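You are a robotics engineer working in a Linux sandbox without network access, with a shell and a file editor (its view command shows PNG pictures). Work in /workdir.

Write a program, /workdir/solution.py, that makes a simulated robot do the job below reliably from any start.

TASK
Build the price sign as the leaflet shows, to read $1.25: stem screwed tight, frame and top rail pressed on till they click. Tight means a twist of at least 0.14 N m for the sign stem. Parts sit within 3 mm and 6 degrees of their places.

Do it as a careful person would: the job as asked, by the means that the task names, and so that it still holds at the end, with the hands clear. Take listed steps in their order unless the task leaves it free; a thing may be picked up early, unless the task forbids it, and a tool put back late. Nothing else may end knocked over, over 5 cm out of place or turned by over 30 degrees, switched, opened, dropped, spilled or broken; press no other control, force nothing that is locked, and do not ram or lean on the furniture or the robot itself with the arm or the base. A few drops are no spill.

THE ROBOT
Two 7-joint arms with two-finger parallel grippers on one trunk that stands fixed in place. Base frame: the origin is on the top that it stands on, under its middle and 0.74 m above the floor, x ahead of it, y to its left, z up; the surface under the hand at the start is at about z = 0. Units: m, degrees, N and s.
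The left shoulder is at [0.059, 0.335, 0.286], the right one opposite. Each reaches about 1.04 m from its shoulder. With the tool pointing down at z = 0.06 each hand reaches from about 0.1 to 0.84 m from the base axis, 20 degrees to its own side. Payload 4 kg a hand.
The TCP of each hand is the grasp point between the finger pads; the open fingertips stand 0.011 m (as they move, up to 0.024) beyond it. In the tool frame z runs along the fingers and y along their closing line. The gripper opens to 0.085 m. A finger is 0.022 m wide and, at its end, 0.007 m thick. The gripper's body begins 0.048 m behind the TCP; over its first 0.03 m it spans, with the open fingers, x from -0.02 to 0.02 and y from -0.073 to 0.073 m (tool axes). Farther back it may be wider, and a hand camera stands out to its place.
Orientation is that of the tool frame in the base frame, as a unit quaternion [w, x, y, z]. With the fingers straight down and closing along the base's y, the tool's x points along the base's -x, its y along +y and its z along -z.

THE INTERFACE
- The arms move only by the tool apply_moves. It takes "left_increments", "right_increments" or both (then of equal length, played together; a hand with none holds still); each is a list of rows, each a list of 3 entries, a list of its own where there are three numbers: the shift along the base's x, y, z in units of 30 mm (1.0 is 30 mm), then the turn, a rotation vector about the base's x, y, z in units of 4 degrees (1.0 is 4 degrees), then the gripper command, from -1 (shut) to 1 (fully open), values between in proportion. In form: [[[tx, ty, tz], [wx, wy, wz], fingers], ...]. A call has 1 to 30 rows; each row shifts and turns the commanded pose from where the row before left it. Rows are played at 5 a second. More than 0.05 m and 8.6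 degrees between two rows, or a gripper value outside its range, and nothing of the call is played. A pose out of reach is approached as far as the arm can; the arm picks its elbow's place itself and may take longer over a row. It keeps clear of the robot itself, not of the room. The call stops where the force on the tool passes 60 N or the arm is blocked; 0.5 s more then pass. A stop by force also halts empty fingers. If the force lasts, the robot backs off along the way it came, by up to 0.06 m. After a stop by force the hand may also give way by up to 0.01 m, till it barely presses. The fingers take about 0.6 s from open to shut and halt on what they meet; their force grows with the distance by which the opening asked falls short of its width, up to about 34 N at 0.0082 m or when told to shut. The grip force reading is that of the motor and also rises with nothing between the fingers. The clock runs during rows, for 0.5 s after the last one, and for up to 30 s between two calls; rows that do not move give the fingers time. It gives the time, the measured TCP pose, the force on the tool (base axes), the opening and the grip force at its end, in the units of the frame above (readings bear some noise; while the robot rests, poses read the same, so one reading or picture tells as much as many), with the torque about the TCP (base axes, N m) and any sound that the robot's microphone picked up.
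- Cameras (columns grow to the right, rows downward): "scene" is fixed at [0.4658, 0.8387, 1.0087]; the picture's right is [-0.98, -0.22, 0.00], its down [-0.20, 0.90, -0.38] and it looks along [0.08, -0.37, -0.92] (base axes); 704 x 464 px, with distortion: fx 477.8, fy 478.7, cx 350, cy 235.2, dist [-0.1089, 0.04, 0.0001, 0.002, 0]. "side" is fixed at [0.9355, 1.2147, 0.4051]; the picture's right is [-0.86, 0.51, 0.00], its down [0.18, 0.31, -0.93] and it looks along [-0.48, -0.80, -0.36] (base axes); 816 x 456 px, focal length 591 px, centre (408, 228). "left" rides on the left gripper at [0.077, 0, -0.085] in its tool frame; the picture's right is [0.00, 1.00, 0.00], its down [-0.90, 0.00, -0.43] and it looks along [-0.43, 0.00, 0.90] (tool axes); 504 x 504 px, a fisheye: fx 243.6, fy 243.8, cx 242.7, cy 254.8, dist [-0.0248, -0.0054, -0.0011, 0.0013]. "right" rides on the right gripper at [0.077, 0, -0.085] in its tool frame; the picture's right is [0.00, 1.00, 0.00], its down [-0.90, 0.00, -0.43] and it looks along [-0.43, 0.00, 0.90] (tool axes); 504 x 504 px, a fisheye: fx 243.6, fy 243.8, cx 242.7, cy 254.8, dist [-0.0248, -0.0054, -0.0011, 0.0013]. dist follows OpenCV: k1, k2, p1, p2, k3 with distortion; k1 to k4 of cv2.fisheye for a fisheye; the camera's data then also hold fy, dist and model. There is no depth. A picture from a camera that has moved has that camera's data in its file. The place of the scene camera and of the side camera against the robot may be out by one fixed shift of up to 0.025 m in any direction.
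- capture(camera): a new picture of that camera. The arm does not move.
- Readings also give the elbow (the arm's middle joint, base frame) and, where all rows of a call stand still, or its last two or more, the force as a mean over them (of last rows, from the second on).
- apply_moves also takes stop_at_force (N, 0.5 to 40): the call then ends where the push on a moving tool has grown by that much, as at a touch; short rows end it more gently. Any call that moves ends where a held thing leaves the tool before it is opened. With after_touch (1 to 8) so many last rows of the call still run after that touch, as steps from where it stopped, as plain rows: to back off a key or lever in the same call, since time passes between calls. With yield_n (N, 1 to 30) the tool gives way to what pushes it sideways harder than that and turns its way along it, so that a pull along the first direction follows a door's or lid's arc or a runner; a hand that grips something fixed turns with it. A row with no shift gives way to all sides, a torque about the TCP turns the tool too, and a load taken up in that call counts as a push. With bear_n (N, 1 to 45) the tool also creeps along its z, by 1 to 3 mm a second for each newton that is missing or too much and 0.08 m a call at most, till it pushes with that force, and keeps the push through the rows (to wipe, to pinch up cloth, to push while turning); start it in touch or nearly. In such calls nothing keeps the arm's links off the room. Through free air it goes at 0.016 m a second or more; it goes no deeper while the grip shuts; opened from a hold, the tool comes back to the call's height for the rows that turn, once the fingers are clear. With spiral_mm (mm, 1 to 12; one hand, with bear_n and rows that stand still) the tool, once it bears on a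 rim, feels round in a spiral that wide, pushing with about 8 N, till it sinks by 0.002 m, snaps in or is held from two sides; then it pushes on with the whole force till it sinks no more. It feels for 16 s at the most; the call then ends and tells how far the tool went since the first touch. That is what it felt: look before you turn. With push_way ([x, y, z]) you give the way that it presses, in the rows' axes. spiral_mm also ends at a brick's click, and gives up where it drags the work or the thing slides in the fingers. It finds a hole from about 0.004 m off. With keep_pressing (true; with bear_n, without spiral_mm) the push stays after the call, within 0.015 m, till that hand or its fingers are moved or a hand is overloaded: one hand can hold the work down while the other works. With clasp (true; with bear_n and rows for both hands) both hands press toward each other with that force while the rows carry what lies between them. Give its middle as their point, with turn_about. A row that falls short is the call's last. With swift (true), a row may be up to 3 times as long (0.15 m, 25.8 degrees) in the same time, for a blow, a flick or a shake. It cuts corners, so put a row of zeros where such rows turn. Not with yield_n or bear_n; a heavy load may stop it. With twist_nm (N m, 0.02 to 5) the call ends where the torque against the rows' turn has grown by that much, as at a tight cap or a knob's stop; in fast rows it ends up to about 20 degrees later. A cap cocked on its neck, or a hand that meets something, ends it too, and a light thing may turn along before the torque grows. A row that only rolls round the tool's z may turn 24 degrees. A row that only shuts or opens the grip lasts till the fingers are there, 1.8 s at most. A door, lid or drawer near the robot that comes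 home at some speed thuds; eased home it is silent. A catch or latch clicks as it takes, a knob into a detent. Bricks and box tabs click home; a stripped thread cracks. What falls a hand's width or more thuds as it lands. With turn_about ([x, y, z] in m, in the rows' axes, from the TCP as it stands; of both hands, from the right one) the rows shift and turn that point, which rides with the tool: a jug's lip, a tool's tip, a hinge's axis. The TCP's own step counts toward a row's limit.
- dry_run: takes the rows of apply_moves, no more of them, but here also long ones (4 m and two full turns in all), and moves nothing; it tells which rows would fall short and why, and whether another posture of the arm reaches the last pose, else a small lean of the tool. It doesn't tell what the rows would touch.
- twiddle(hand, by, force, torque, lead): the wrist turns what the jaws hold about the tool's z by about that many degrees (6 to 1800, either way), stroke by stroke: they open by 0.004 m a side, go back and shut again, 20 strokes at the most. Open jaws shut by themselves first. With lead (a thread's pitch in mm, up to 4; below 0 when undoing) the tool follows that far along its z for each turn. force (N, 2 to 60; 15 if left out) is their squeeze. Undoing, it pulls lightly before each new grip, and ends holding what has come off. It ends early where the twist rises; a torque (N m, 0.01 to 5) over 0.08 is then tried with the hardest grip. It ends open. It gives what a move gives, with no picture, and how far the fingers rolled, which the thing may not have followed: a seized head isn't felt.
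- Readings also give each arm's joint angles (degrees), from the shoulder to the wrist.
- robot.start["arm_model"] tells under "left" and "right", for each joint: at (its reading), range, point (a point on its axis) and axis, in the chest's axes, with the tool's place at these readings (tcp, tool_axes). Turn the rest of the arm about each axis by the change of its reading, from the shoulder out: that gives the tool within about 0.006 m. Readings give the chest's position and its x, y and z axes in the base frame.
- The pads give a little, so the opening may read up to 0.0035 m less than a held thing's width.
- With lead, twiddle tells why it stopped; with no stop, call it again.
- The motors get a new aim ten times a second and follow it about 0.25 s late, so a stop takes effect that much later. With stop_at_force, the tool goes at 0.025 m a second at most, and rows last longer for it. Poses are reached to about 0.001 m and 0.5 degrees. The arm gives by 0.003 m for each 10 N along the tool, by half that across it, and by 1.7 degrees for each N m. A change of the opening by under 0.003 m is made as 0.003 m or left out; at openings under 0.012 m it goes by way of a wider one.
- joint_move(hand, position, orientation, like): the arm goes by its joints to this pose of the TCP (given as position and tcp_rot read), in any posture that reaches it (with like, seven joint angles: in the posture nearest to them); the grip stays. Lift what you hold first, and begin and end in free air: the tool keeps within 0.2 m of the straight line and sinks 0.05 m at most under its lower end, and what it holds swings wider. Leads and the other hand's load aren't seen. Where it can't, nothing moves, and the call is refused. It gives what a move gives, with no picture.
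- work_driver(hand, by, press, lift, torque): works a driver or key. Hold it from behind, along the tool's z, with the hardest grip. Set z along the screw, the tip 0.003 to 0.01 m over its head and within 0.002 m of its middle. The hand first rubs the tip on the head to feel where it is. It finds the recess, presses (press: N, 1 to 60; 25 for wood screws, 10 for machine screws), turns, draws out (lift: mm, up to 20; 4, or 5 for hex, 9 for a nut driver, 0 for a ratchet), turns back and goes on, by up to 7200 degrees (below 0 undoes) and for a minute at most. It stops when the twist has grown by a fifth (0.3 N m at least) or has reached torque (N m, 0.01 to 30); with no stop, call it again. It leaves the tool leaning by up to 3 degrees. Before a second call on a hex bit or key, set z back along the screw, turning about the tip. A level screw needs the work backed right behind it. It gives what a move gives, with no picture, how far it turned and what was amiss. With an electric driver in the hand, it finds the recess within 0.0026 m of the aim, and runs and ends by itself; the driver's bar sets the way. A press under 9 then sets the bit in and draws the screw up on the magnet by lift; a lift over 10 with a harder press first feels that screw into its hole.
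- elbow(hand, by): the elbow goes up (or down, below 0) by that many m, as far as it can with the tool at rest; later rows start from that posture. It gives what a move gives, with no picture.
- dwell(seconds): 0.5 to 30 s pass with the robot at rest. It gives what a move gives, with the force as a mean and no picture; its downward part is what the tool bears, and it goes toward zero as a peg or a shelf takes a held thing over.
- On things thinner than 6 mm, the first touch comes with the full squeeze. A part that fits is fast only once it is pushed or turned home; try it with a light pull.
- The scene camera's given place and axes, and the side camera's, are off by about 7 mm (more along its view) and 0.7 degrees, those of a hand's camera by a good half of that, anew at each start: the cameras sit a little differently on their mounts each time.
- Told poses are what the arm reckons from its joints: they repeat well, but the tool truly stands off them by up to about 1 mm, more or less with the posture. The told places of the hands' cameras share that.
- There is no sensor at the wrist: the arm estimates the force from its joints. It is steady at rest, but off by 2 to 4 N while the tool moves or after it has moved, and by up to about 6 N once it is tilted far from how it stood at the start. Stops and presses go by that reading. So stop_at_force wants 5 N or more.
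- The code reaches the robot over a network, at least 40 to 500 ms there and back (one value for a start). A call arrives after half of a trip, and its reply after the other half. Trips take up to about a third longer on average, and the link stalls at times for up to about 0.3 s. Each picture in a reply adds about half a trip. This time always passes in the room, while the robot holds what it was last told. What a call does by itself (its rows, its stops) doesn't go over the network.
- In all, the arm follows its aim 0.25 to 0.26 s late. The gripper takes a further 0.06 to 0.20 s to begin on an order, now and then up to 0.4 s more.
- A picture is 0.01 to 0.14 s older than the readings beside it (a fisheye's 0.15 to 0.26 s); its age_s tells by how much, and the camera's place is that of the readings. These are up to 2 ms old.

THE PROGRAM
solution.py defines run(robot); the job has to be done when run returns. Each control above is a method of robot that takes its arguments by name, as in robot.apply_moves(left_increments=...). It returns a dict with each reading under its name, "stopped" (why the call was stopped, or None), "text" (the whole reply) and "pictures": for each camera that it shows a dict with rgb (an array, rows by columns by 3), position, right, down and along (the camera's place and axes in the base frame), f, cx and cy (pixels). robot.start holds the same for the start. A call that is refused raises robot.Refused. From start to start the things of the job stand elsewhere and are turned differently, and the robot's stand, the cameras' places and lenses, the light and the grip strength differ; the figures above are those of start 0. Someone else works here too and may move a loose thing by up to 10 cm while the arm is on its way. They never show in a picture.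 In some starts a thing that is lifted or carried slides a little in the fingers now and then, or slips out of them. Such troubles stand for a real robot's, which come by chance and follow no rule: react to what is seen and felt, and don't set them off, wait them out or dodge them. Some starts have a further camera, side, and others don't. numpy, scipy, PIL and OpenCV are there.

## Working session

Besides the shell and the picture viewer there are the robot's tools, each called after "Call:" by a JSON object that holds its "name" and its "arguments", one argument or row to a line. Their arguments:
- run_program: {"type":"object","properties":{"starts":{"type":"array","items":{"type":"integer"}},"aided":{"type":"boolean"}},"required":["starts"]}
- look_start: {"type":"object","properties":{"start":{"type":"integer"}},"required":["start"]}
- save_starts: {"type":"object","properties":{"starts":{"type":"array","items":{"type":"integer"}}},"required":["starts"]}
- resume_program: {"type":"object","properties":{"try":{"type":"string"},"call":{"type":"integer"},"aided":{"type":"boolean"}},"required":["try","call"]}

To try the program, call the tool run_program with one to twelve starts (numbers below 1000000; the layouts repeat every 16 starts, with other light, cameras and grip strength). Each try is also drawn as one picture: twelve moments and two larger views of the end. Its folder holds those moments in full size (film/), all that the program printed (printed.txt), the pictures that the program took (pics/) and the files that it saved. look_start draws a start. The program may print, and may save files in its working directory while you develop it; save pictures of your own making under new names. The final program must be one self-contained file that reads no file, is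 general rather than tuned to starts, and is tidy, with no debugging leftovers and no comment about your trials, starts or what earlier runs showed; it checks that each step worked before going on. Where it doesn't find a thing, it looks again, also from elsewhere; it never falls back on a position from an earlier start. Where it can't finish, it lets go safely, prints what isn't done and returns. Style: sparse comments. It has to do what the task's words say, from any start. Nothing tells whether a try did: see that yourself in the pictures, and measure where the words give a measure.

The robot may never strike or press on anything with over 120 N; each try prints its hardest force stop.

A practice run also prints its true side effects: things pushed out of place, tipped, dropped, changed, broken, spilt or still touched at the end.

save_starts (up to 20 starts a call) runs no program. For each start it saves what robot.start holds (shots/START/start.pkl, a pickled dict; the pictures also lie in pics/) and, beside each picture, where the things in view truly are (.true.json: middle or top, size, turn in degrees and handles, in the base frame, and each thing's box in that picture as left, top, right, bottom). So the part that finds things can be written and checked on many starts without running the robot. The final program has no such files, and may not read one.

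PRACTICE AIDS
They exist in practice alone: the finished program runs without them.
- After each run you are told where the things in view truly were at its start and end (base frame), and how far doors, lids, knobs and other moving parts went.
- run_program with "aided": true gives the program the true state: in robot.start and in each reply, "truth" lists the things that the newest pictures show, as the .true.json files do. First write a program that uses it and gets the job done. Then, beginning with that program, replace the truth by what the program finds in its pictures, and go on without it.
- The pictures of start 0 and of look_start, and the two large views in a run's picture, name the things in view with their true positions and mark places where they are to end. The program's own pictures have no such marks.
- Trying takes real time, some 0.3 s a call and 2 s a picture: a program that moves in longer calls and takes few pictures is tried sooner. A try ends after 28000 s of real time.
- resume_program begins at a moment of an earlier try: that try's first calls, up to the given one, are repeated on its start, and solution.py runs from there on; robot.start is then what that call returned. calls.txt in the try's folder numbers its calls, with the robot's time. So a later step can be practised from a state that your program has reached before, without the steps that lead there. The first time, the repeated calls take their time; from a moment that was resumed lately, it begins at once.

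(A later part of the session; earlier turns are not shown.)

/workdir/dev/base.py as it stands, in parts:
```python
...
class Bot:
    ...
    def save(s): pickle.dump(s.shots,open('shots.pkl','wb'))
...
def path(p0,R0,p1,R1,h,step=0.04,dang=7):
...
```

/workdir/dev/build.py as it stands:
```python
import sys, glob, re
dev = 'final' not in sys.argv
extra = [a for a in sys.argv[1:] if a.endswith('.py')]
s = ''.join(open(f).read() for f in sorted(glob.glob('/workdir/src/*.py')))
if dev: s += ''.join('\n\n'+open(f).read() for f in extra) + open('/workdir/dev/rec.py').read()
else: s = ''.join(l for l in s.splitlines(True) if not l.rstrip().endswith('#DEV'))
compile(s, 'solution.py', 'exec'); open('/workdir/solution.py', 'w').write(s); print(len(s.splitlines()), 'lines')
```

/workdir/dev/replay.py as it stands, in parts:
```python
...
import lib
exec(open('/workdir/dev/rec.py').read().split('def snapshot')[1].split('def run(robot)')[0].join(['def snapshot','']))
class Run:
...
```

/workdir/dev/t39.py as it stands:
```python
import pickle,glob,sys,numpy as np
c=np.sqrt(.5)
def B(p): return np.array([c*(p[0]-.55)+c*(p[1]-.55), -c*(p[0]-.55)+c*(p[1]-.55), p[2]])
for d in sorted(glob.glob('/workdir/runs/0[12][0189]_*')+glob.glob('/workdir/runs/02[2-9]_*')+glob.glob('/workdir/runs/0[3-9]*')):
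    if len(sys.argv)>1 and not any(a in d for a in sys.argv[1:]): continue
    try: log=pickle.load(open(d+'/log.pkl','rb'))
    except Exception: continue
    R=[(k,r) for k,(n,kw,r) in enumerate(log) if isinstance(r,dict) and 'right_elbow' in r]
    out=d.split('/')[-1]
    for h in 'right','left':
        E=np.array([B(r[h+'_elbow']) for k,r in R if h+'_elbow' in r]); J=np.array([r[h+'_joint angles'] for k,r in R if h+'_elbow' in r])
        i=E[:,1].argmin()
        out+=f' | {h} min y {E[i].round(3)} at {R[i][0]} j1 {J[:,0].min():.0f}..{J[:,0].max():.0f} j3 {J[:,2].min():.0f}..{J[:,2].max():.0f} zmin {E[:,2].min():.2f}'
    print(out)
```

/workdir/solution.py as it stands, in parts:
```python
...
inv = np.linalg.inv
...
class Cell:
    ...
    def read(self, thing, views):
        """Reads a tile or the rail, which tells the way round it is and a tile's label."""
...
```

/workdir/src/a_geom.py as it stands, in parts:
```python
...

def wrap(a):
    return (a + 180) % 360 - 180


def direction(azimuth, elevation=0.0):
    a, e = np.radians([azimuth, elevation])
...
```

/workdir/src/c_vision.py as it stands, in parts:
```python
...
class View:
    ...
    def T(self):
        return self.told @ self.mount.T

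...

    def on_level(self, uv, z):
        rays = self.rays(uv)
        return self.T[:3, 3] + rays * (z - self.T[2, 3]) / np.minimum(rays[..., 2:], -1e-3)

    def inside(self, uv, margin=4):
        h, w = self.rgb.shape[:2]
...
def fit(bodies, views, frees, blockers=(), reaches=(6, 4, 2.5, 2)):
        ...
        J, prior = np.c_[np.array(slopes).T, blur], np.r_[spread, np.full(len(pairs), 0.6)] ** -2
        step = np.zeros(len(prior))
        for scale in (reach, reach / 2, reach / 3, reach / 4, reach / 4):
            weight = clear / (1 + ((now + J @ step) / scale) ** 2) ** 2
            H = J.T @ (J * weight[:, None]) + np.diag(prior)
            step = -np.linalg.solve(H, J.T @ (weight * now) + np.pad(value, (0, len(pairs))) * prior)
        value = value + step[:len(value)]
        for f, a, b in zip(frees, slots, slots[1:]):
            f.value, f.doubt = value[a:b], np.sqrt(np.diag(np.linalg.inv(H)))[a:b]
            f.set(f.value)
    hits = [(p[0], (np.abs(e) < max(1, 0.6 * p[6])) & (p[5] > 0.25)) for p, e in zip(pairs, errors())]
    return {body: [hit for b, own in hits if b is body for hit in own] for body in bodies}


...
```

```bash
cd /workdir; cp solution.py dev/solution_dev024.py; python - <<'E'
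import sys; sys.path.insert(0,'dev')
p='src/c_vision.py'; s=open(p).read()
old="""            f.value, f.doubt = value[a:b], np.sqrt(np.diag(np.linalg.inv(H)))[a:b]
"""
new="""            f.value = value[a:b]
            f.doubt = np.sqrt(np.diag(np.linalg.inv(H)))[a:b]  #DEV
"""
assert old in s; open(p,'w').write(s.replace(old,new))
E
python dev/build.py final; grep -n -i "note(\|#DEV\|truth\|open(\|pickle\|print(" solution.py; python -m pyflakes solution.py 2>&1 | head; python - <<'E'
import ast,collections,re
s=open('/workdir/solution.py').read(); t=ast.parse(s)
words=collections.Counter(re.findall(r'[A-Za-z_][A-Za-z_0-9]*',s))
for n in ast.walk(t):
    if isinstance(n,(ast.FunctionDef,ast.ClassDef)) and words[n.name]<2: print('unused def',n.name)
    if isinstance(n,ast.Name) and isinstance(n.ctx,ast.Store) and words[n.id]<2: print('unused name',n.id,n.lineno)
    if isinstance(n,ast.Attribute) and isinstance(n.ctx,ast.Store):
        if not any(isinstance(m,ast.Attribute) and m.attr==n.attr and isinstance(m.ctx,ast.Load) for m in ast.walk(t)): print('unused attr',n.attr,n.lineno)
for f in ast.walk(t):
    if isinstance(f,ast.FunctionDef):
        st={n.id for n in ast.walk(f) if isinstance(n,ast.Name) and isinstance(n.ctx,ast.Store)}|{a.arg for a in f.args.args}
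        ld={n.id for n in ast.walk(f) if isinstance(n,ast.Name) and isinstance(n.ctx,ast.Load)}
        if st-ld-{'_','self'}: print(f.name, st-ld)
print(max(map(len,s.splitlines())))
E
grep -n "#" solution.py | grep -v "\.\.\|-----"
```

```text
1927 lines
1901:                print(f"Trouble: {trouble}")
1926:            print(f"Trouble: {trouble}")
1927:    print("Not done: " + "; ".join(undone) if undone else "The sign is built.")
python3.13: No module named pyflakes
unused def wrap
unused def run
unused def on_level
134
293:GLYPHS = dict(zip(("$", "1.", "2", "5", "7", "9"), np.array([[[".+#".index(c) for c in word] for word in row.split()] for row in """
407:        self.missed = []  # grips that have failed on it where it lies
408:        self.refusals = 0  # how often it has not gone in since it was picked up
564:    glossy = np.isin(colours, ("black", "steel"))[:, None]  # these mirror the bench, so plain contrast counts too
624:        blur = np.repeat(np.eye(len(pairs)), [len(e) for e in base], axis=0)  # an outline may look a little fat or thin
698:            if colour == "steel":  # it can't be told from the floor or the wall
753:    n, telling = 24000, slice(2 * (shape.colour == "steel"), 3)  # the stem's roll makes no difference
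769:            scores[np.linalg.norm(centres - centres[k], axis=1) < shape.radius] *= 1 - 0.3 / keep  # leaves room for other places
812:GIVE = 0.52 * MM  # how far the aim runs ahead of a pressing tool, per newton
833:        self.sure = True  # whether the load's hold is known well enough to set it in
917:            if self.load:  # a load is better carried over the bench
1060:FACING = turn(z=-135)  # how a thing stands that faces the bench's front
1130:            free.set(free.value * (1, 1, 0, 1))  # the height only takes up the error in the camera's
1152:                if root is self.rail:  # its long edges match wherever along them it lies
1647:            if self.right.reading("joint angles")[2] < 25:  # from there the elbow would drift toward the wall
1869:        homes = [(home, 0), (shift(z=28 * MM) @ home, 3)]  # from a grip that doesn't fit in, it slides the last bit
```

```bash
cd /workdir; grep -n "wrap\|on_level" dev/rec.py dev/mock.py dev/t34.py dev/replay.py dev/t39.py | head; python - <<'E'
p='src/a_geom.py'; s=open(p).read()
old='''def wrap(a):
    return (a + 180) % 360 - 180


'''
assert old in s; open(p,'w').write(s.replace(old,''))
r=open('dev/rec.py').read()
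if 'def wrap' not in r: open('dev/rec.py','w').write('\n\n'+old+r)
p='src/c_vision.py'; s=open(p).read()
old='''    def on_level(self, uv, z):
        rays = self.rays(uv)
        return self.T[:3, 3] + rays * (z - self.T[2, 3]) / np.minimum(rays[..., 2:], -1e-3)

'''
assert old in s; open(p,'w').write(s.replace(old,''))
E
cat dev/rec.py; python dev/build.py final
```

```text
def wrap(a):
    return (a + 180) % 360 - 180




NAMES = {'foot': 'sign foot', 'frame': 'sign frame', 'flash': 'sale flash', 'rail': 'top rail', 'stem': 'sign stem', 'tile $': 'dollar tile',
         'tile 1.': 'numeral one tile', 'tile 2': 'numeral two tile', 'tile 5': 'numeral five tile', 'tile 7': 'numeral seven tile', 'tile 9': 'numeral nine tile'}
LOG, TRUTH, STATES = [], {}, {}
def note(what, thing, *values):
    t = TRUTH.get(NAMES.get(thing.name, thing.name)); e = ''
    if t and what not in ('candidate', 'twiddle', 'twist', 'aim', 'felt', 'spiralled', 'press', 'touch', 'grip', 'hold'):
        e = ' ERR %.1f %.1f %.1f y%.1f' % (*(thing.centre - t['centre']) * 1000, (heading(thing.T[:3, 2 if thing.shape is STEM else 0]) - t['yaw'] + 90) % 180 - 90)
    line = '#%d %s %s: %s%s' % (len(LOG) - 1, what, thing.name, ' '.join('%.2f' % v if isinstance(v, float) else str(v) for v in values), e)
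    open('notes.txt', 'a').write(line + '\n')

_run, _init = run, Cell.__init__
def _remember(self, robot):
    global JOB
    JOB = self; _init(self, robot)
Cell.__init__ = _remember
def snapshot():
    ix = lambda t: JOB.things.index(t) if t else None
    return dict(things=[{**{k: v for k, v in vars(t).items() if k not in ('shape', 'kind', 'seat', 'missed')}, 'seat': ix(t.seat)} for t in JOB.things],
                hands=[dict(mount=h.mount.T, gain=h.mount.gain, aim=h.aim, opening=h.opening, tare=h.tare, sure=h.sure, hold=h.hold, load=ix(h.load), grip=vars(h.grip) if h.grip else None) for h in JOB.hands],
                job={k: (v.copy() if isinstance(v, (set, list)) else v) for k, v in vars(JOB).items() if k in ('surveys', 'clicked')})
def restore(job, s):
    for t, d in zip(job.things, s['things']):
        vars(t).update(d); t.seat = None if d['seat'] is None else job.things[d['seat']]
    for h, d in zip(job.hands, s['hands']):
        h.mount.T, h.mount.gain, h.aim, h.opening, h.tare, h.hold = d['mount'], d['gain'], d['aim'], d['opening'], d['tare'], d['hold']
        h.sure = d.get('sure', True); h.load = None if d['load'] is None else job.things[d['load']]; h.grip = Grip(**d['grip']) if d['grip'] else None
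    vars(job).update(s['job'])
def run(robot):
    import pickle, traceback, time
    def slim(r):
        if 'truth' in r and r['pictures']: TRUTH.clear(); TRUTH.update({t['name']: t for t in r['truth']})
        return {**r, "pictures": {c: {k: v for k, v in p.items() if k != "rgb"} for c, p in r["pictures"].items()}}
    class Proxy:
        start, Refused = robot.start, robot.Refused
        def __getattr__(self, name):
            def f(**kw):
                STATES[len(LOG) - 1] = snapshot()
                try:
                    r = getattr(robot, name)(**kw)
                except robot.Refused as e:
                    LOG.append((name, kw, str(e))); raise
                LOG.append((name, kw, slim(r))); return r
            return f
    LOG.append(("start", {}, slim(robot.start)))
    t0 = time.time()
    try:
        _run(Proxy())
    except Exception:
        print(traceback.format_exc()[-900:])
    finally:
        STATES[len(LOG) - 1] = snapshot()
        pickle.dump(LOG, open("log.pkl", "wb")); pickle.dump(STATES, open("states.pkl", "wb"))
        print("REAL %.0f s, CPU %.0f s, SIM %.0f s" % (time.time() - t0, time.process_time(), JOB.reply['t']))
1919 lines
```

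Call:
{"name": "run_program", "arguments": {
  "starts": [100,101,102,103,104,105,106,107,108,109],
  "aided": false
}}

```text
start 100: the program ran to its end; ended at 892 s after 394 calls; force stops 0; side effects: none; picture: runs/025_start100/film.png
truly, at the start (base frame, m): sign foot middle [0.494, 0.513, 0.016], turned -47.0 degrees; sale flash middle [0.785, 0.638, 0.044], turned -139.0 degrees; dollar tile middle [0.445, 0.284, 0.038], turned -143.0 degrees; numeral one tile middle [0.544, 0.271, 0.038], turned -143.0 degrees; numeral two tile middle [0.487, 0.228, 0.038], turned -143.0 degrees; numeral five tile middle [0.46, 0.383, 0.038], turned -143.0 degrees; sign stem middle [0.664, 0.458, 0.012], turned -80.0 degrees; sign frame middle [0.804, 0.555, 0.059], turned -139.0 degrees; top rail middle [0.636, 0.678, 0.008], turned -92.0 degrees; numeral nine tile middle [0.403, 0.34, 0.038], turned -143.0 degrees; numeral seven tile middle [0.502, 0.327, 0.038], turned -143.0 degrees; numeral block middle [0.473, 0.305, 0.01], turned -143.0 degrees; orange t-shirt middle [0.089, 0.135, 0.035], its own corners (two of the hem, then the upper outer ends) [[0.007, 0.193, 0.002], [0.052, 0.114, 0.001], [0.088, 0.036, 0.001], [0.12, 0.222, 0.001]], the middle of its top edge [0.185, 0.094, 0.01], 22% lying open; leaflet middle [0.708, 0.224, 0.133], turned -133.0 degrees
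truly, at the end (base frame, m): sign foot middle [0.494, 0.513, 0.016], turned -47.0 degrees; sale flash middle [0.494, 0.513, 0.22], turned -135.0 degrees; dollar tile middle [0.542, 0.561, 0.136], turned -135.0 degrees; numeral one tile middle [0.51, 0.529, 0.136], turned -135.0 degrees; numeral two tile middle [0.478, 0.497, 0.136], turned -135.0 degrees; numeral five tile middle [0.446, 0.465, 0.136], turned -135.0 degrees; sign stem middle [0.494, 0.513, 0.056], turned 109.0 degrees; sign frame middle [0.494, 0.513, 0.129], turned -135.0 degrees; top rail middle [0.494, 0.513, 0.185], turned 45.0 degrees; numeral nine tile middle [0.402, 0.341, 0.038], turned -144.0 degrees; orange t-shirt middle [0.089, 0.135, 0.035], its own corners (two of the hem, then the upper outer ends) [[0.007, 0.193, 0.002], [0.052, 0.114, 0.001], [0.088, 0.036, 0.001], [0.12, 0.222, 0.001]], the middle of its top edge [0.185, 0.094, 0.01], 22% lying open; numeral seven tile middle [0.502, 0.327, 0.038], turned -143.0 degrees; numeral block middle [0.473, 0.306, 0.01], turned -143.0 degrees
Trouble: the stem slipped out of the fingers
The sign is built.

start 101: the program ran to its end; ended at 782 s after 336 calls; force stops 0; side effects: none; picture: runs/025_start101/film.png
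truly, at the start (base frame, m): sign foot middle [0.59, 0.445, 0.016], turned -64.0 degrees; sale flash middle [0.78, 0.645, 0.044], turned -159.0 degrees; dollar tile middle [0.364, 0.362, 0.038], turned -150.0 degrees; numeral one tile middle [0.461, 0.337, 0.038], turned -150.0 degrees; numeral two tile middle [0.398, 0.301, 0.038], turned -150.0 degrees; numeral five tile middle [0.391, 0.459, 0.038], turned -150.0 degrees; sign stem middle [0.505, 0.266, 0.012], turned -112.0 degrees; sign frame middle [0.769, 0.561, 0.059], turned -159.0 degrees; top rail middle [0.567, 0.65, 0.008], turned -107.0 degrees; numeral seven tile middle [0.426, 0.398, 0.038], turned -150.0 degrees; numeral nine tile middle [0.329, 0.423, 0.038], turned -150.0 degrees; orange t-shirt middle [0.089, 0.135, 0.035], its own corners (two of the hem, then the upper outer ends) [[0.007, 0.193, 0.002], [0.052, 0.114, 0.001], [0.088, 0.036, 0.001], [0.12, 0.222, 0.001]], the middle of its top edge [0.185, 0.094, 0.01], 22% lying open; numeral block middle [0.395, 0.38, 0.01], turned -150.0 degrees
truly, at the end (base frame, m): sign foot middle [0.59, 0.445, 0.016], turned -64.0 degrees; sale flash middle [0.59, 0.446, 0.22], turned -135.0 degrees; dollar tile middle [0.637, 0.493, 0.136], turned -135.0 degrees; numeral one tile middle [0.605, 0.461, 0.136], turned -135.0 degrees; numeral two tile middle [0.574, 0.43, 0.136], turned -135.0 degrees; numeral five tile middle [0.542, 0.397, 0.136], turned -135.0 degrees; sign stem middle [0.59, 0.445, 0.056], turned 126.0 degrees; sign frame middle [0.59, 0.445, 0.129], turned -135.0 degrees; top rail middle [0.59, 0.445, 0.185], turned 45.0 degrees; numeral nine tile middle [0.329, 0.423, 0.038], turned -150.0 degrees; numeral seven tile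 middle [0.426, 0.398, 0.038], turned -150.0 degrees; numeral block middle [0.395, 0.38, 0.01], turned -150.0 degrees; orange t-shirt middle [0.089, 0.135, 0.035], its own corners (two of the hem, then the upper outer ends) [[0.007, 0.193, 0.002], [0.052, 0.114, 0.001], [0.088, 0.036, 0.001], [0.12, 0.222, 0.001]], the middle of its top edge [0.185, 0.094, 0.01], 22% lying open
The sign is built.

start 102: the program ran to its end; ended at 917 s after 397 calls; force stops 0; side effects: none; picture: runs/025_start102/film.png
truly, at the start (base frame, m): sign foot middle [0.612, 0.441, 0.016], turned -47.0 degrees; sale flash middle [0.772, 0.636, 0.044], turned -154.0 degrees; dollar tile middle [0.363, 0.379, 0.038], turned -135.0 degrees; numeral one tile middle [0.463, 0.381, 0.038], turned -135.0 degrees; numeral two tile middle [0.413, 0.33, 0.038], turned -135.0 degrees; numeral five tile middle [0.364, 0.479, 0.038], turned -135.0 degrees; sign stem middle [0.508, 0.582, 0.012], turned -5.0 degrees; sign frame middle [0.769, 0.551, 0.059], turned -154.0 degrees; top rail middle [0.622, 0.726, 0.008], turned -122.0 degrees; numeral seven tile middle [0.414, 0.43, 0.038], turned -135.0 degrees; numeral nine tile middle [0.313, 0.428, 0.038], turned -135.0 degrees; numeral block middle [0.388, 0.405, 0.01], turned -135.0 degrees; orange t-shirt middle [0.089, 0.135, 0.035], its own corners (two of the hem, then the upper outer ends) [[0.007, 0.193, 0.002], [0.052, 0.114, 0.001], [0.088, 0.036, 0.001], [0.12, 0.222, 0.001]], the middle of its top edge [0.185, 0.094, 0.01], 22% lying open
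truly, at the end (base frame, m): sign foot middle [0.611, 0.441, 0.016], turned -47.0 degrees; sale flash middle [0.612, 0.441, 0.22], turned -135.0 degrees; dollar tile middle [0.659, 0.489, 0.136], turned -135.0 degrees; numeral one tile middle [0.627, 0.457, 0.136], turned -135.0 degrees; numeral two tile middle [0.596, 0.425, 0.136], turned -135.0 degrees; numeral five tile middle [0.564, 0.392, 0.136], turned -135.0 degrees; sign stem middle [0.611, 0.441, 0.056], turned 110.0 degrees; sign frame middle [0.611, 0.441, 0.129], turned -135.0 degrees; top rail middle [0.611, 0.441, 0.185], turned 45.0 degrees; numeral seven tile middle [0.414, 0.43, 0.038], turned -135.0 degrees; numeral nine tile middle [0.314, 0.428, 0.038], turned -135.0 degrees; numeral block middle [0.389, 0.404, 0.01], turned -135.0 degrees; orange t-shirt middle [0.089, 0.135, 0.035], its own corners (two of the hem, then the upper outer ends) [[0.007, 0.193, 0.002], [0.052, 0.114, 0.001], [0.088, 0.036, 0.001], [0.12, 0.222, 0.001]], the middle of its top edge [0.185, 0.094, 0.01], 22% lying open
Trouble: the tile 2 slipped out of the fingers
Trouble: the flash slipped out of the fingers
The sign is built.

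start 103: the program ran to its end; ended at 814 s after 360 calls; force stops 0; side effects: none; picture: runs/025_start103/film.png
truly, at the start (base frame, m): sign foot middle [0.478, 0.561, 0.016], turned -74.0 degrees; sale flash middle [0.685, 0.57, 0.044], turned -123.0 degrees; dollar tile middle [0.394, 0.327, 0.038], turned -159.0 degrees; numeral one tile middle [0.486, 0.287, 0.038], turned -159.0 degrees; numeral two tile middle [0.419, 0.261, 0.038], turned -159.0 degrees; numeral five tile middle [0.436, 0.418, 0.038], turned -159.0 degrees; sign stem middle [0.627, 0.365, 0.012], turned 147.0 degrees; sign frame middle [0.727, 0.496, 0.059], turned -123.0 degrees; top rail middle [0.671, 0.729, 0.008], turned -165.0 degrees; numeral nine tile middle [0.369, 0.392, 0.038], turned -159.0 degrees; numeral seven tile middle [0.461, 0.352, 0.038], turned -159.0 degrees; fitting block middle [0.693, 0.517, 0.01], turned -123.0 degrees; numeral block middle [0.428, 0.34, 0.01], turned -159.0 degrees; orange t-shirt middle [0.089, 0.135, 0.035], its own corners (two of the hem, then the upper outer ends) [[0.007, 0.193, 0.002], [0.052, 0.114, 0.001], [0.088, 0.036, 0.001], [0.12, 0.222, 0.001]], the middle of its top edge [0.185, 0.094, 0.01], 22% lying open
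truly, at the end (base frame, m): sign foot middle [0.478, 0.561, 0.016], turned -75.0 degrees; sale flash middle [0.478, 0.561, 0.22], turned -136.0 degrees; dollar tile middle [0.526, 0.608, 0.136], turned -136.0 degrees; numeral one tile middle [0.494, 0.576, 0.136], turned -136.0 degrees; numeral two tile middle [0.462, 0.545, 0.136], turned -136.0 degrees; numeral five tile middle [0.43, 0.513, 0.136], turned -136.0 degrees; sign stem middle [0.478, 0.561, 0.056], turned 132.0 degrees; sign frame middle [0.478, 0.561, 0.129], turned -136.0 degrees; top rail middle [0.478, 0.561, 0.185], turned 44.0 degrees; numeral nine tile middle [0.369, 0.392, 0.038], turned -159.0 degrees; numeral seven tile middle [0.461, 0.353, 0.038], turned -159.0 degrees; orange t-shirt middle [0.089, 0.135, 0.035], its own corners (two of the hem, then the upper outer ends) [[0.007, 0.193, 0.002], [0.052, 0.114, 0.001], [0.088, 0.036, 0.001], [0.12, 0.222, 0.001]], the middle of its top edge [0.185, 0.094, 0.01], 22% lying open; numeral block middle [0.428, 0.34, 0.01], turned -159.0 degrees; fitting block middle [0.693, 0.517, 0.01], turned -123.0 degrees
The sign is built.

start 104: the program ran to its end; ended at 780 s after 340 calls; force stops 0; side effects: none; picture: runs/025_start104/film.png
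truly, at the start (base frame, m): sign foot middle [0.496, 0.518, 0.016], turned -33.0 degrees; sale flash middle [0.711, 0.632, 0.044], turned -126.0 degrees; dollar tile middle [0.359, 0.357, 0.038], turned -132.0 degrees; numeral one tile middle [0.459, 0.365, 0.038], turned -132.0 degrees; numeral two tile middle [0.411, 0.311, 0.038], turned -132.0 degrees; numeral five tile middle [0.354, 0.458, 0.038], turned -132.0 degrees; sign stem middle [0.591, 0.69, 0.012], turned -131.0 degrees; sign frame middle [0.749, 0.556, 0.059], turned -126.0 degrees; top rail middle [0.66, 0.674, 0.011], turned -135.0 degrees; numeral seven tile middle [0.406, 0.411, 0.038], turned -132.0 degrees; numeral nine tile middle [0.306, 0.404, 0.038], turned -132.0 degrees; numeral block middle [0.383, 0.384, 0.01], turned -132.0 degrees; fitting block middle [0.716, 0.579, 0.01], turned -126.0 degrees; leaflet middle [0.716, 0.276, 0.133], turned -142.0 degrees; orange t-shirt middle [0.089, 0.135, 0.035], its own corners (two of the hem, then the upper outer ends) [[0.007, 0.193, 0.002], [0.052, 0.114, 0.001], [0.088, 0.036, 0.001], [0.12, 0.222, 0.001]], the middle of its top edge [0.185, 0.094, 0.01], 22% lying open
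truly, at the end (base frame, m): sign foot middle [0.496, 0.518, 0.016], turned -34.0 degrees; sale flash middle [0.497, 0.518, 0.22], turned -135.0 degrees; dollar tile middle [0.544, 0.566, 0.136], turned -135.0 degrees; numeral one tile middle [0.511, 0.534, 0.136], turned -135.0 degrees; numeral two tile middle [0.481, 0.503, 0.136], turned -135.0 degrees; numeral five tile middle [0.448, 0.47, 0.136], turned -135.0 degrees; sign stem middle [0.496, 0.518, 0.056], turned 121.0 degrees; sign frame middle [0.496, 0.518, 0.129], turned -135.0 degrees; top rail middle [0.496, 0.518, 0.185], turned -135.0 degrees; numeral seven tile middle [0.406, 0.411, 0.038], turned -132.0 degrees; numeral nine tile middle [0.306, 0.404, 0.038], turned -132.0 degrees; numeral block middle [0.382, 0.384, 0.01], turned -132.0 degrees; orange t-shirt middle [0.089, 0.135, 0.035], its own corners (two of the hem, then the upper outer ends) [[0.007, 0.193, 0.002], [0.052, 0.114, 0.001], [0.088, 0.036, 0.001], [0.12, 0.222, 0.001]], the middle of its top edge [0.185, 0.094, 0.01], 22% lying open; fitting block middle [0.716, 0.579, 0.01], turned -126.0 degrees
The sign is built.

start 105: the program ran to its end; ended at 1177 s after 508 calls; force stops 0; side effects: none; picture: runs/025_start105/film.png
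truly, at the start (base frame, m): sign foot middle [0.505, 0.572, 0.016], turned -149.0 degrees; sale flash middle [0.791, 0.641, 0.044], turned -128.0 degrees; dollar tile middle [0.395, 0.344, 0.038], turned -143.0 degrees; numeral one tile middle [0.495, 0.33, 0.038], turned -143.0 degrees; numeral two tile middle [0.437, 0.287, 0.038], turned -143.0 degrees; numeral five tile middle [0.411, 0.443, 0.038], turned -143.0 degrees; sign stem middle [0.594, 0.48, 0.012], turned -13.0 degrees; sign frame middle [0.825, 0.563, 0.059], turned -128.0 degrees; top rail middle [0.659, 0.693, 0.008], turned -166.0 degrees; numeral seven tile middle [0.453, 0.387, 0.038], turned -143.0 degrees; numeral nine tile middle [0.353, 0.4, 0.038], turned -143.0 degrees; numeral block middle [0.424, 0.365, 0.01], turned -143.0 degrees; orange t-shirt middle [0.089, 0.135, 0.035], its own corners (two of the hem, then the upper outer ends) [[0.007, 0.193, 0.002], [0.052, 0.114, 0.001], [0.088, 0.036, 0.001], [0.12, 0.222, 0.001]], the middle of its top edge [0.185, 0.094, 0.01], 22% lying open; fitting block middle [0.794, 0.588, 0.01], turned -128.0 degrees; leaflet middle [0.775, 0.285, 0.133], turned -135.0 degrees
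truly, at the end (base frame, m): sign foot middle [0.505, 0.572, 0.016], turned -150.0 degrees; sale flash middle [0.505, 0.573, 0.22], turned -135.0 degrees; dollar tile middle [0.552, 0.62, 0.136], turned -135.0 degrees; numeral one tile middle [0.52, 0.588, 0.136], turned -135.0 degrees; numeral two tile middle [0.49, 0.556, 0.136], turned -135.0 degrees; numeral five tile middle [0.457, 0.524, 0.136], turned -135.0 degrees; sign stem middle [0.505, 0.572, 0.056], turned 147.0 degrees; sign frame middle [0.505, 0.572, 0.129], turned -135.0 degrees; top rail middle [0.505, 0.572, 0.185], turned 45.0 degrees; numeral nine tile middle [0.353, 0.4, 0.038], turned -143.0 degrees; numeral seven tile middle [0.452, 0.387, 0.038], turned -143.0 degrees; numeral block middle [0.424, 0.366, 0.01], turned -143.0 degrees; orange t-shirt middle [0.089, 0.135, 0.035], its own corners (two of the hem, then the upper outer ends) [[0.007, 0.193, 0.002], [0.052, 0.114, 0.001], [0.088, 0.036, 0.001], [0.12, 0.222, 0.001]], the middle of its top edge [0.185, 0.094, 0.01], 22% lying open
Trouble: the stem slipped out of the fingers
Trouble: the stem slipped out of the fingers
Trouble: the stem is not where it was seen
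Trouble: the tile 1. slipped out of the fingers
The sign is built.

start 106: the program ran to its end; ended at 859 s after 345 calls; force stops 0; side effects: none; picture: runs/025_start106/film.png
truly, at the start (base frame, m): sign foot middle [0.493, 0.545, 0.016], turned 15.0 degrees; sale flash middle [0.74, 0.677, 0.044], turned -128.0 degrees; dollar tile middle [0.392, 0.316, 0.038], turned -140.0 degrees; numeral one tile middle [0.492, 0.308, 0.038], turned -140.0 degrees; numeral two tile middle [0.437, 0.262, 0.038], turned -140.0 degrees; numeral five tile middle [0.403, 0.416, 0.038], turned -140.0 degrees; sign stem middle [0.601, 0.41, 0.012], turned 90.0 degrees; sign frame middle [0.775, 0.599, 0.059], turned -128.0 degrees; top rail middle [0.633, 0.734, 0.008], turned -109.0 degrees; numeral seven tile middle [0.447, 0.362, 0.038], turned -140.0 degrees; numeral nine tile middle [0.347, 0.37, 0.038], turned -140.0 degrees; numeral block middle [0.42, 0.339, 0.01], turned -140.0 degrees; leaflet middle [0.744, 0.316, 0.133], turned -135.0 degrees; fitting block middle [0.743, 0.624, 0.01], turned -128.0 degrees; orange t-shirt middle [0.089, 0.135, 0.035], its own corners (two of the hem, then the upper outer ends) [[0.007, 0.193, 0.002], [0.052, 0.114, 0.001], [0.088, 0.036, 0.001], [0.12, 0.222, 0.001]], the middle of its top edge [0.185, 0.094, 0.01], 22% lying open
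truly, at the end (base frame, m): sign foot middle [0.493, 0.545, 0.016], turned 14.0 degrees; sale flash middle [0.493, 0.545, 0.22], turned -135.0 degrees; dollar tile middle [0.541, 0.592, 0.136], turned -135.0 degrees; numeral one tile middle [0.509, 0.562, 0.136], turned -135.0 degrees; numeral two tile middle [0.477, 0.53, 0.136], turned -135.0 degrees; numeral five tile middle [0.445, 0.497, 0.136], turned -135.0 degrees; sign stem middle [0.493, 0.545, 0.056], turned 123.0 degrees; sign frame middle [0.493, 0.545, 0.129], turned -135.0 degrees; top rail middle [0.493, 0.545, 0.185], turned 45.0 degrees; numeral nine tile middle [0.347, 0.369, 0.038], turned -140.0 degrees; numeral seven tile middle [0.448, 0.361, 0.038], turned -140.0 degrees; orange t-shirt middle [0.089, 0.135, 0.035], its own corners (two of the hem, then the upper outer ends) [[0.007, 0.193, 0.002], [0.052, 0.114, 0.001], [0.088, 0.036, 0.001], [0.12, 0.222, 0.001]], the middle of its top edge [0.185, 0.094, 0.01], 22% lying open; numeral block middle [0.42, 0.338, 0.01], turned -140.0 degrees
The sign is built.

start 107: the program ran to its end; ended at 1015 s after 446 calls; force stops 0; side effects: none; picture: runs/025_start107/film.png
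truly, at the start (base frame, m): sign foot middle [0.607, 0.432, 0.016], turned -158.0 degrees; sale flash middle [0.78, 0.625, 0.044], turned -131.0 degrees; dollar tile middle [0.366, 0.355, 0.038], turned -141.0 degrees; numeral one tile middle [0.466, 0.346, 0.038], turned -141.0 degrees; numeral two tile middle [0.41, 0.3, 0.038], turned -141.0 degrees; numeral five tile middle [0.378, 0.455, 0.038], turned -141.0 degrees; sign stem middle [0.488, 0.597, 0.012], turned -109.0 degrees; sign frame middle [0.81, 0.545, 0.059], turned -131.0 degrees; top rail middle [0.66, 0.73, 0.008], turned -173.0 degrees; numeral seven tile middle [0.422, 0.4, 0.038], turned -141.0 degrees; numeral nine tile middle [0.322, 0.409, 0.038], turned -141.0 degrees; numeral block middle [0.394, 0.377, 0.01], turned -141.0 degrees; orange t-shirt middle [0.089, 0.135, 0.035], its own corners (two of the hem, then the upper outer ends) [[0.007, 0.193, 0.002], [0.052, 0.114, 0.001], [0.088, 0.036, 0.001], [0.12, 0.222, 0.001]], the middle of its top edge [0.185, 0.094, 0.01], 22% lying open
truly, at the end (base frame, m): sign foot middle [0.607, 0.432, 0.016], turned -158.0 degrees; sale flash middle [0.607, 0.432, 0.22], turned -135.0 degrees; dollar tile middle [0.655, 0.48, 0.136], turned -135.0 degrees; numeral one tile middle [0.622, 0.448, 0.136], turned -135.0 degrees; numeral two tile middle [0.59, 0.417, 0.136], turned -135.0 degrees; numeral five tile middle [0.558, 0.384, 0.136], turned -135.0 degrees; sign stem middle [0.607, 0.432, 0.056], turned 112.0 degrees; sign frame middle [0.607, 0.432, 0.129], turned -135.0 degrees; top rail middle [0.607, 0.432, 0.185], turned 45.0 degrees; numeral nine tile middle [0.321, 0.41, 0.038], turned -141.0 degrees; numeral seven tile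 middle [0.421, 0.401, 0.038], turned -141.0 degrees; numeral block middle [0.393, 0.378, 0.01], turned -141.0 degrees; orange t-shirt middle [0.089, 0.135, 0.035], its own corners (two of the hem, then the upper outer ends) [[0.007, 0.193, 0.002], [0.052, 0.114, 0.001], [0.088, 0.036, 0.001], [0.12, 0.222, 0.001]], the middle of its top edge [0.185, 0.094, 0.01], 22% lying open
Trouble: the tile $ slipped out of the fingers
Trouble: the tile 1. slipped out of the fingers
The sign is built.

start 108: the program ran to its end; ended at 1250 s after 457 calls; force stops 0; side effects: none; picture: runs/025_start108/film.png
truly, at the start (base frame, m): sign foot middle [0.6, 0.432, 0.016], turned -123.0 degrees; sale flash middle [0.731, 0.657, 0.044], turned -118.0 degrees; dollar tile middle [0.406, 0.295, 0.038], turned -136.0 degrees; numeral one tile middle [0.506, 0.295, 0.038], turned -136.0 degrees; numeral two tile middle [0.454, 0.245, 0.038], turned -136.0 degrees; numeral five tile middle [0.409, 0.396, 0.038], turned -136.0 degrees; sign stem middle [0.559, 0.558, 0.012], turned 40.0 degrees; sign frame middle [0.779, 0.586, 0.059], turned -118.0 degrees; top rail middle [0.648, 0.734, 0.008], turned 25.0 degrees; numeral nine tile middle [0.357, 0.346, 0.038], turned -136.0 degrees; numeral seven tile middle [0.458, 0.345, 0.038], turned -136.0 degrees; orange t-shirt middle [0.089, 0.135, 0.035], its own corners (two of the hem, then the upper outer ends) [[0.007, 0.193, 0.002], [0.052, 0.114, 0.001], [0.088, 0.036, 0.001], [0.12, 0.222, 0.001]], the middle of its top edge [0.185, 0.094, 0.01], 22% lying open; numeral block middle [0.432, 0.32, 0.01], turned -136.0 degrees
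truly, at the end (base frame, m): sign foot middle [0.604, 0.422, 0.016], turned -117.0 degrees; sale flash middle [0.605, 0.422, 0.22], turned -131.0 degrees; dollar tile middle [0.649, 0.472, 0.136], turned -131.0 degrees; numeral one tile middle [0.619, 0.438, 0.136], turned -131.0 degrees; numeral two tile middle [0.59, 0.405, 0.136], turned -131.0 degrees; numeral five tile middle [0.56, 0.37, 0.136], turned -131.0 degrees; sign stem middle [0.604, 0.422, 0.056], turned 112.0 degrees; sign frame middle [0.604, 0.422, 0.129], turned -131.0 degrees; top rail middle [0.604, 0.422, 0.185], turned 49.0 degrees; numeral nine tile middle [0.357, 0.346, 0.038], turned -136.0 degrees; numeral seven tile middle [0.458, 0.345, 0.038], turned -136.0 degrees; orange t-shirt middle [0.089, 0.135, 0.035], its own corners (two of the hem, then the upper outer ends) [[0.007, 0.193, 0.002], [0.052, 0.114, 0.001], [0.088, 0.036, 0.001], [0.12, 0.222, 0.001]], the middle of its top edge [0.185, 0.094, 0.01], 22% lying open; numeral block middle [0.432, 0.32, 0.01], turned -136.0 degrees
Trouble: the stem is not where it was seen
Trouble: the tile $ slipped out of the fingers
Trouble: the rail slipped out of the fingers
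The sign is built.

start 109: the program ran to its end; ended at 933 s after 420 calls; force stops 0; side effects: none; picture: runs/025_start109/film.png
truly, at the start (base frame, m): sign foot middle [0.561, 0.463, 0.016], turned 50.0 degrees; sale flash middle [0.741, 0.632, 0.044], turned -128.0 degrees; dollar tile middle [0.434, 0.282, 0.038], turned -145.0 degrees; numeral one tile middle [0.533, 0.265, 0.038], turned -145.0 degrees; numeral two tile middle [0.473, 0.224, 0.038], turned -145.0 degrees; numeral five tile middle [0.453, 0.381, 0.038], turned -145.0 degrees; sign stem middle [0.528, 0.63, 0.012], turned -134.0 degrees; sign frame middle [0.776, 0.555, 0.059], turned -128.0 degrees; top rail middle [0.641, 0.747, 0.008], turned -159.0 degrees; numeral nine tile middle [0.394, 0.34, 0.038], turned -145.0 degrees; numeral seven tile middle [0.493, 0.323, 0.038], turned -145.0 degrees; numeral block middle [0.463, 0.302, 0.01], turned -145.0 degrees; orange t-shirt middle [0.089, 0.135, 0.035], its own corners (two of the hem, then the upper outer ends) [[0.007, 0.193, 0.002], [0.052, 0.114, 0.001], [0.088, 0.036, 0.001], [0.12, 0.222, 0.001]], the middle of its top edge [0.185, 0.094, 0.01], 22% lying open; leaflet middle [0.782, 0.308, 0.133], turned -138.0 degrees; fitting block middle [0.744, 0.579, 0.01], turned -128.0 degrees
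truly, at the end (base frame, m): sign foot middle [0.56, 0.463, 0.016], turned 48.0 degrees; sale flash middle [0.56, 0.464, 0.22], turned -106.0 degrees; dollar tile middle [0.578, 0.528, 0.136], turned -106.0 degrees; numeral one tile middle [0.566, 0.485, 0.136], turned -105.0 degrees; numeral two tile middle [0.554, 0.441, 0.136], turned -106.0 degrees; numeral five tile middle [0.542, 0.398, 0.136], turned -105.0 degrees; sign stem middle [0.56, 0.463, 0.056], turned 117.0 degrees; sign frame middle [0.56, 0.463, 0.129], turned -105.0 degrees; top rail middle [0.56, 0.463, 0.185], turned -105.0 degrees; numeral nine tile middle [0.394, 0.34, 0.038], turned -146.0 degrees; orange t-shirt middle [0.089, 0.135, 0.035], its own corners (two of the hem, then the upper outer ends) [[0.007, 0.193, 0.002], [0.052, 0.114, 0.001], [0.088, 0.036, 0.001], [0.12, 0.222, 0.001]], the middle of its top edge [0.185, 0.094, 0.01], 22% lying open; numeral seven tile middle [0.493, 0.323, 0.038], turned -146.0 degrees; numeral block middle [0.463, 0.302, 0.01], turned -146.0 degrees
Trouble: the stem is not tight
Trouble: the tile 2 slipped out of the fingers
The sign is built.
```

View /workdir/runs/025_start108/film.png

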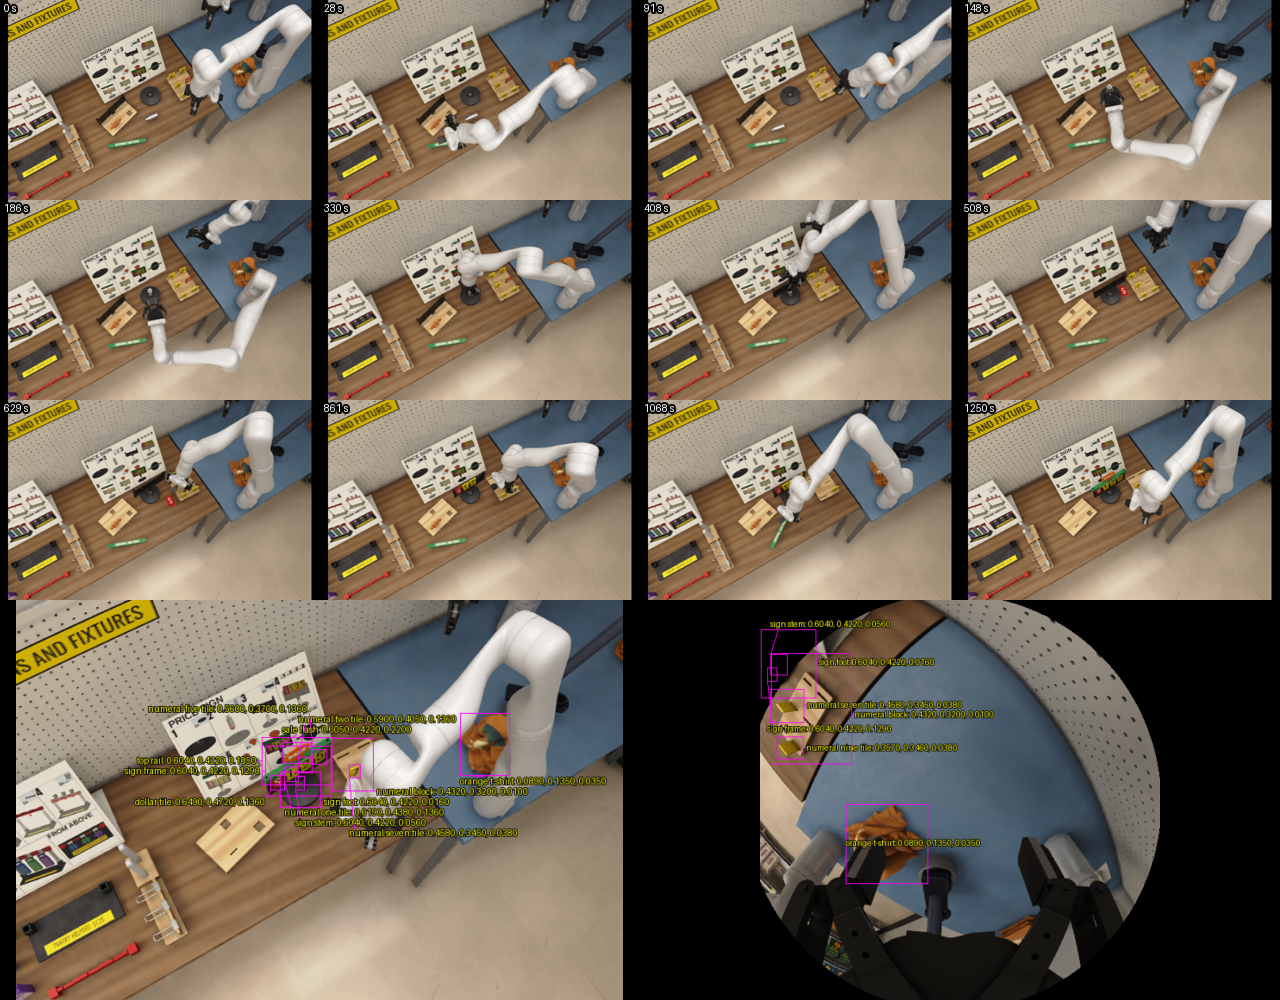

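```bash
cd /workdir; cp solution.py dev/solution_final025.py; ls runs/025_start108 runs/025_start108/film; ls runs/025_start108/pics | tail -5; tail -5 runs/025_start108/calls.txt | cut -c1-300
```

```text
runs/025_start108:
calls.txt
film
film.png
pics
printed.txt
solution.py

runs/025_start108/film:
00_0s.png
01_28s.png
02_91s.png
03_148s.png
04_186s.png
05_330s.png
06_408s.png
07_508s.png
08_629s.png
09_861s.png
10_1068s.png
11_1250s.png
487_left.png
492_left.json
492_left.png
501_left.json
501_left.png
453 1237.5 s apply_moves
454 1241.8 s apply_moves
455 1242.2 s capture
456 1247.9 s apply_moves
457 1249.5 s apply_moves
```

```bash
cd /workdir; cat > dev/ends.py <<'E'
import sys,glob,os
from PIL import Image, ImageDraw
runs=sorted(glob.glob(f'/workdir/runs/{sys.argv[1]}_start*'))
W=4 if len(runs)>10 or len(runs)<9 else 5
out=Image.new('RGB',(W*400,400*((len(runs)+W-1)//W)))
for i,r in enumerate(runs):
    p=sorted(glob.glob(r+'/pics/*_left.png'),key=lambda f:int(os.path.basename(f).split('_')[0]))[-1]
    im=Image.open(p).convert('RGB').crop((72,40,422,390)).resize((400,400),Image.LANCZOS)
    ImageDraw.Draw(im).text((4,4),r.split('_')[-1],fill='cyan'); out.paste(im,(i%W*400,i//W*400))
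out.save(f'/workdir/dev/ends_{sys.argv[1]}.png')
E
python dev/ends.py 025
```

```text
(no output)
```

View /workdir/dev/ends_025.png

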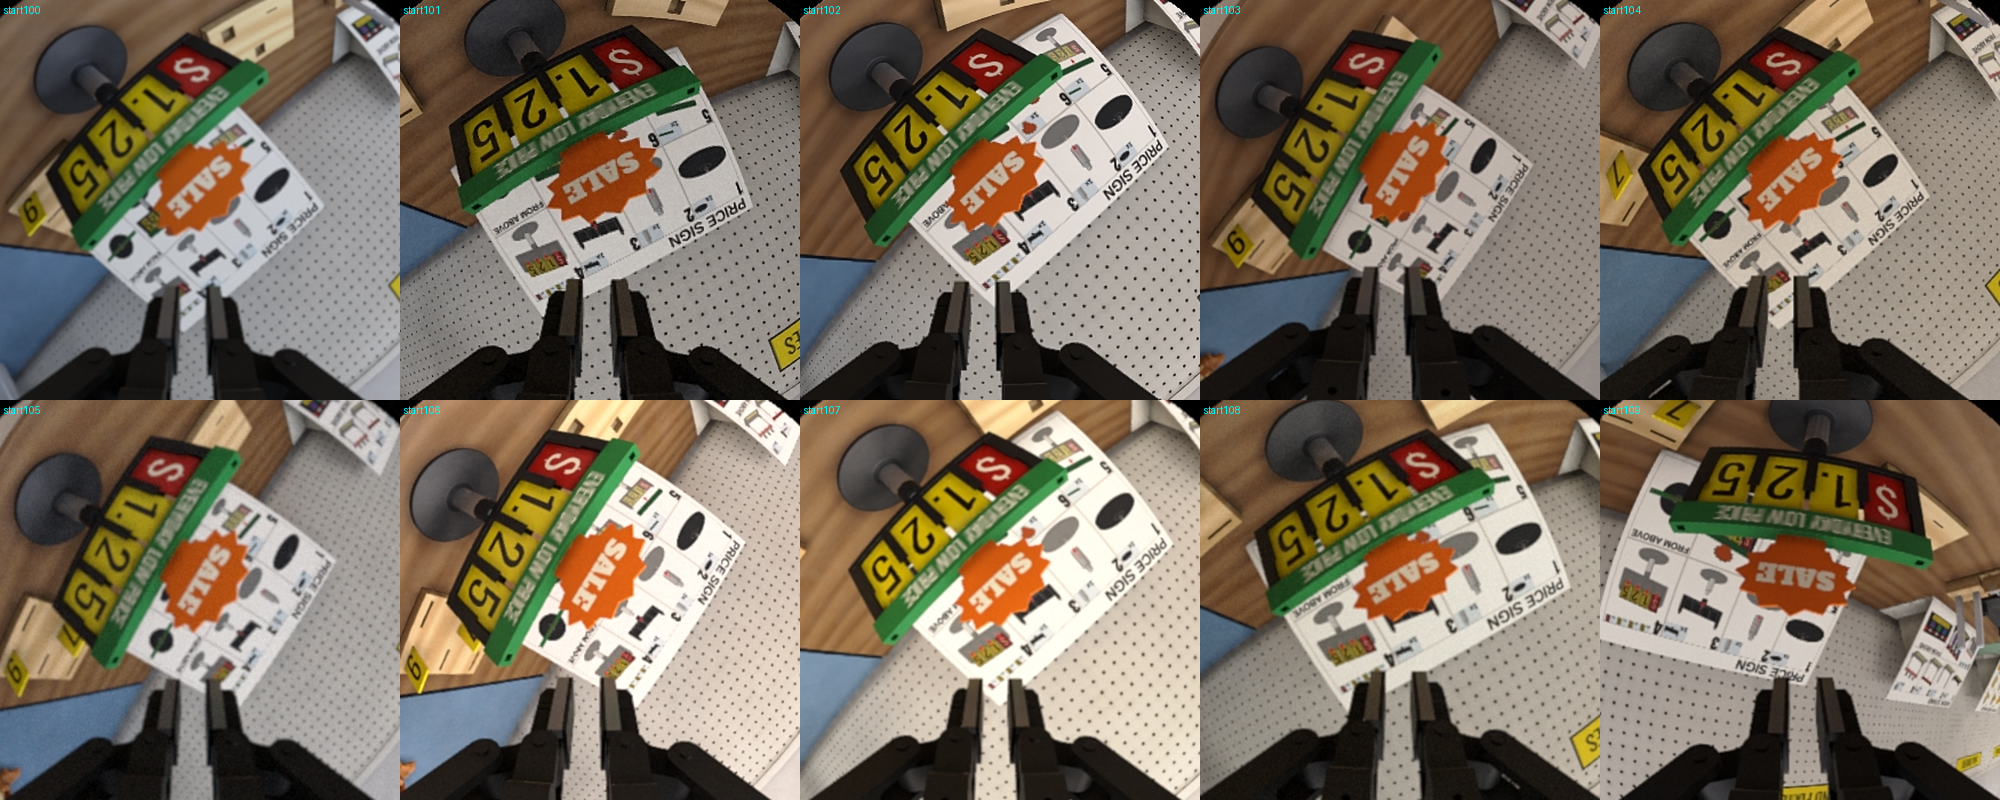

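```bash
cd /workdir; grep -v "apply_moves$" runs/025_start108/calls.txt | grep -v capture | head -40; cat runs/025_start108/printed.txt; python - <<'E'
from PIL import Image, ImageDraw
import glob
fs=sorted(glob.glob('/workdir/runs/025_start108/film/*.png'))[4:]
out=Image.new('RGB',(4*480,2*420))
for i,f in enumerate(fs):
    im=Image.open(f).convert('RGB'); w,h=im.size
    im=im.crop((int(.3*w),int(.27*h),int(.3*w)+240,int(.27*h)+210)).resize((480,420),Image.LANCZOS)
    ImageDraw.Draw(im).text((4,4),f.split('/')[-1],fill='cyan'); out.paste(im,(i%4*480,i//4*420))
out.save('/workdir/dev/m108.png')
E
```

```text
83 265.2 s twiddle
84 330.5 s twiddle
85 342.1 s twiddle
86 344.1 s elbow
220 688.3 s joint_move
366 1030.0 s joint_move
406 1139.3 s joint_move
Trouble: the stem is not where it was seen
Trouble: the tile $ slipped out of the fingers
Trouble: the rail slipped out of the fingers
The sign is built.
```

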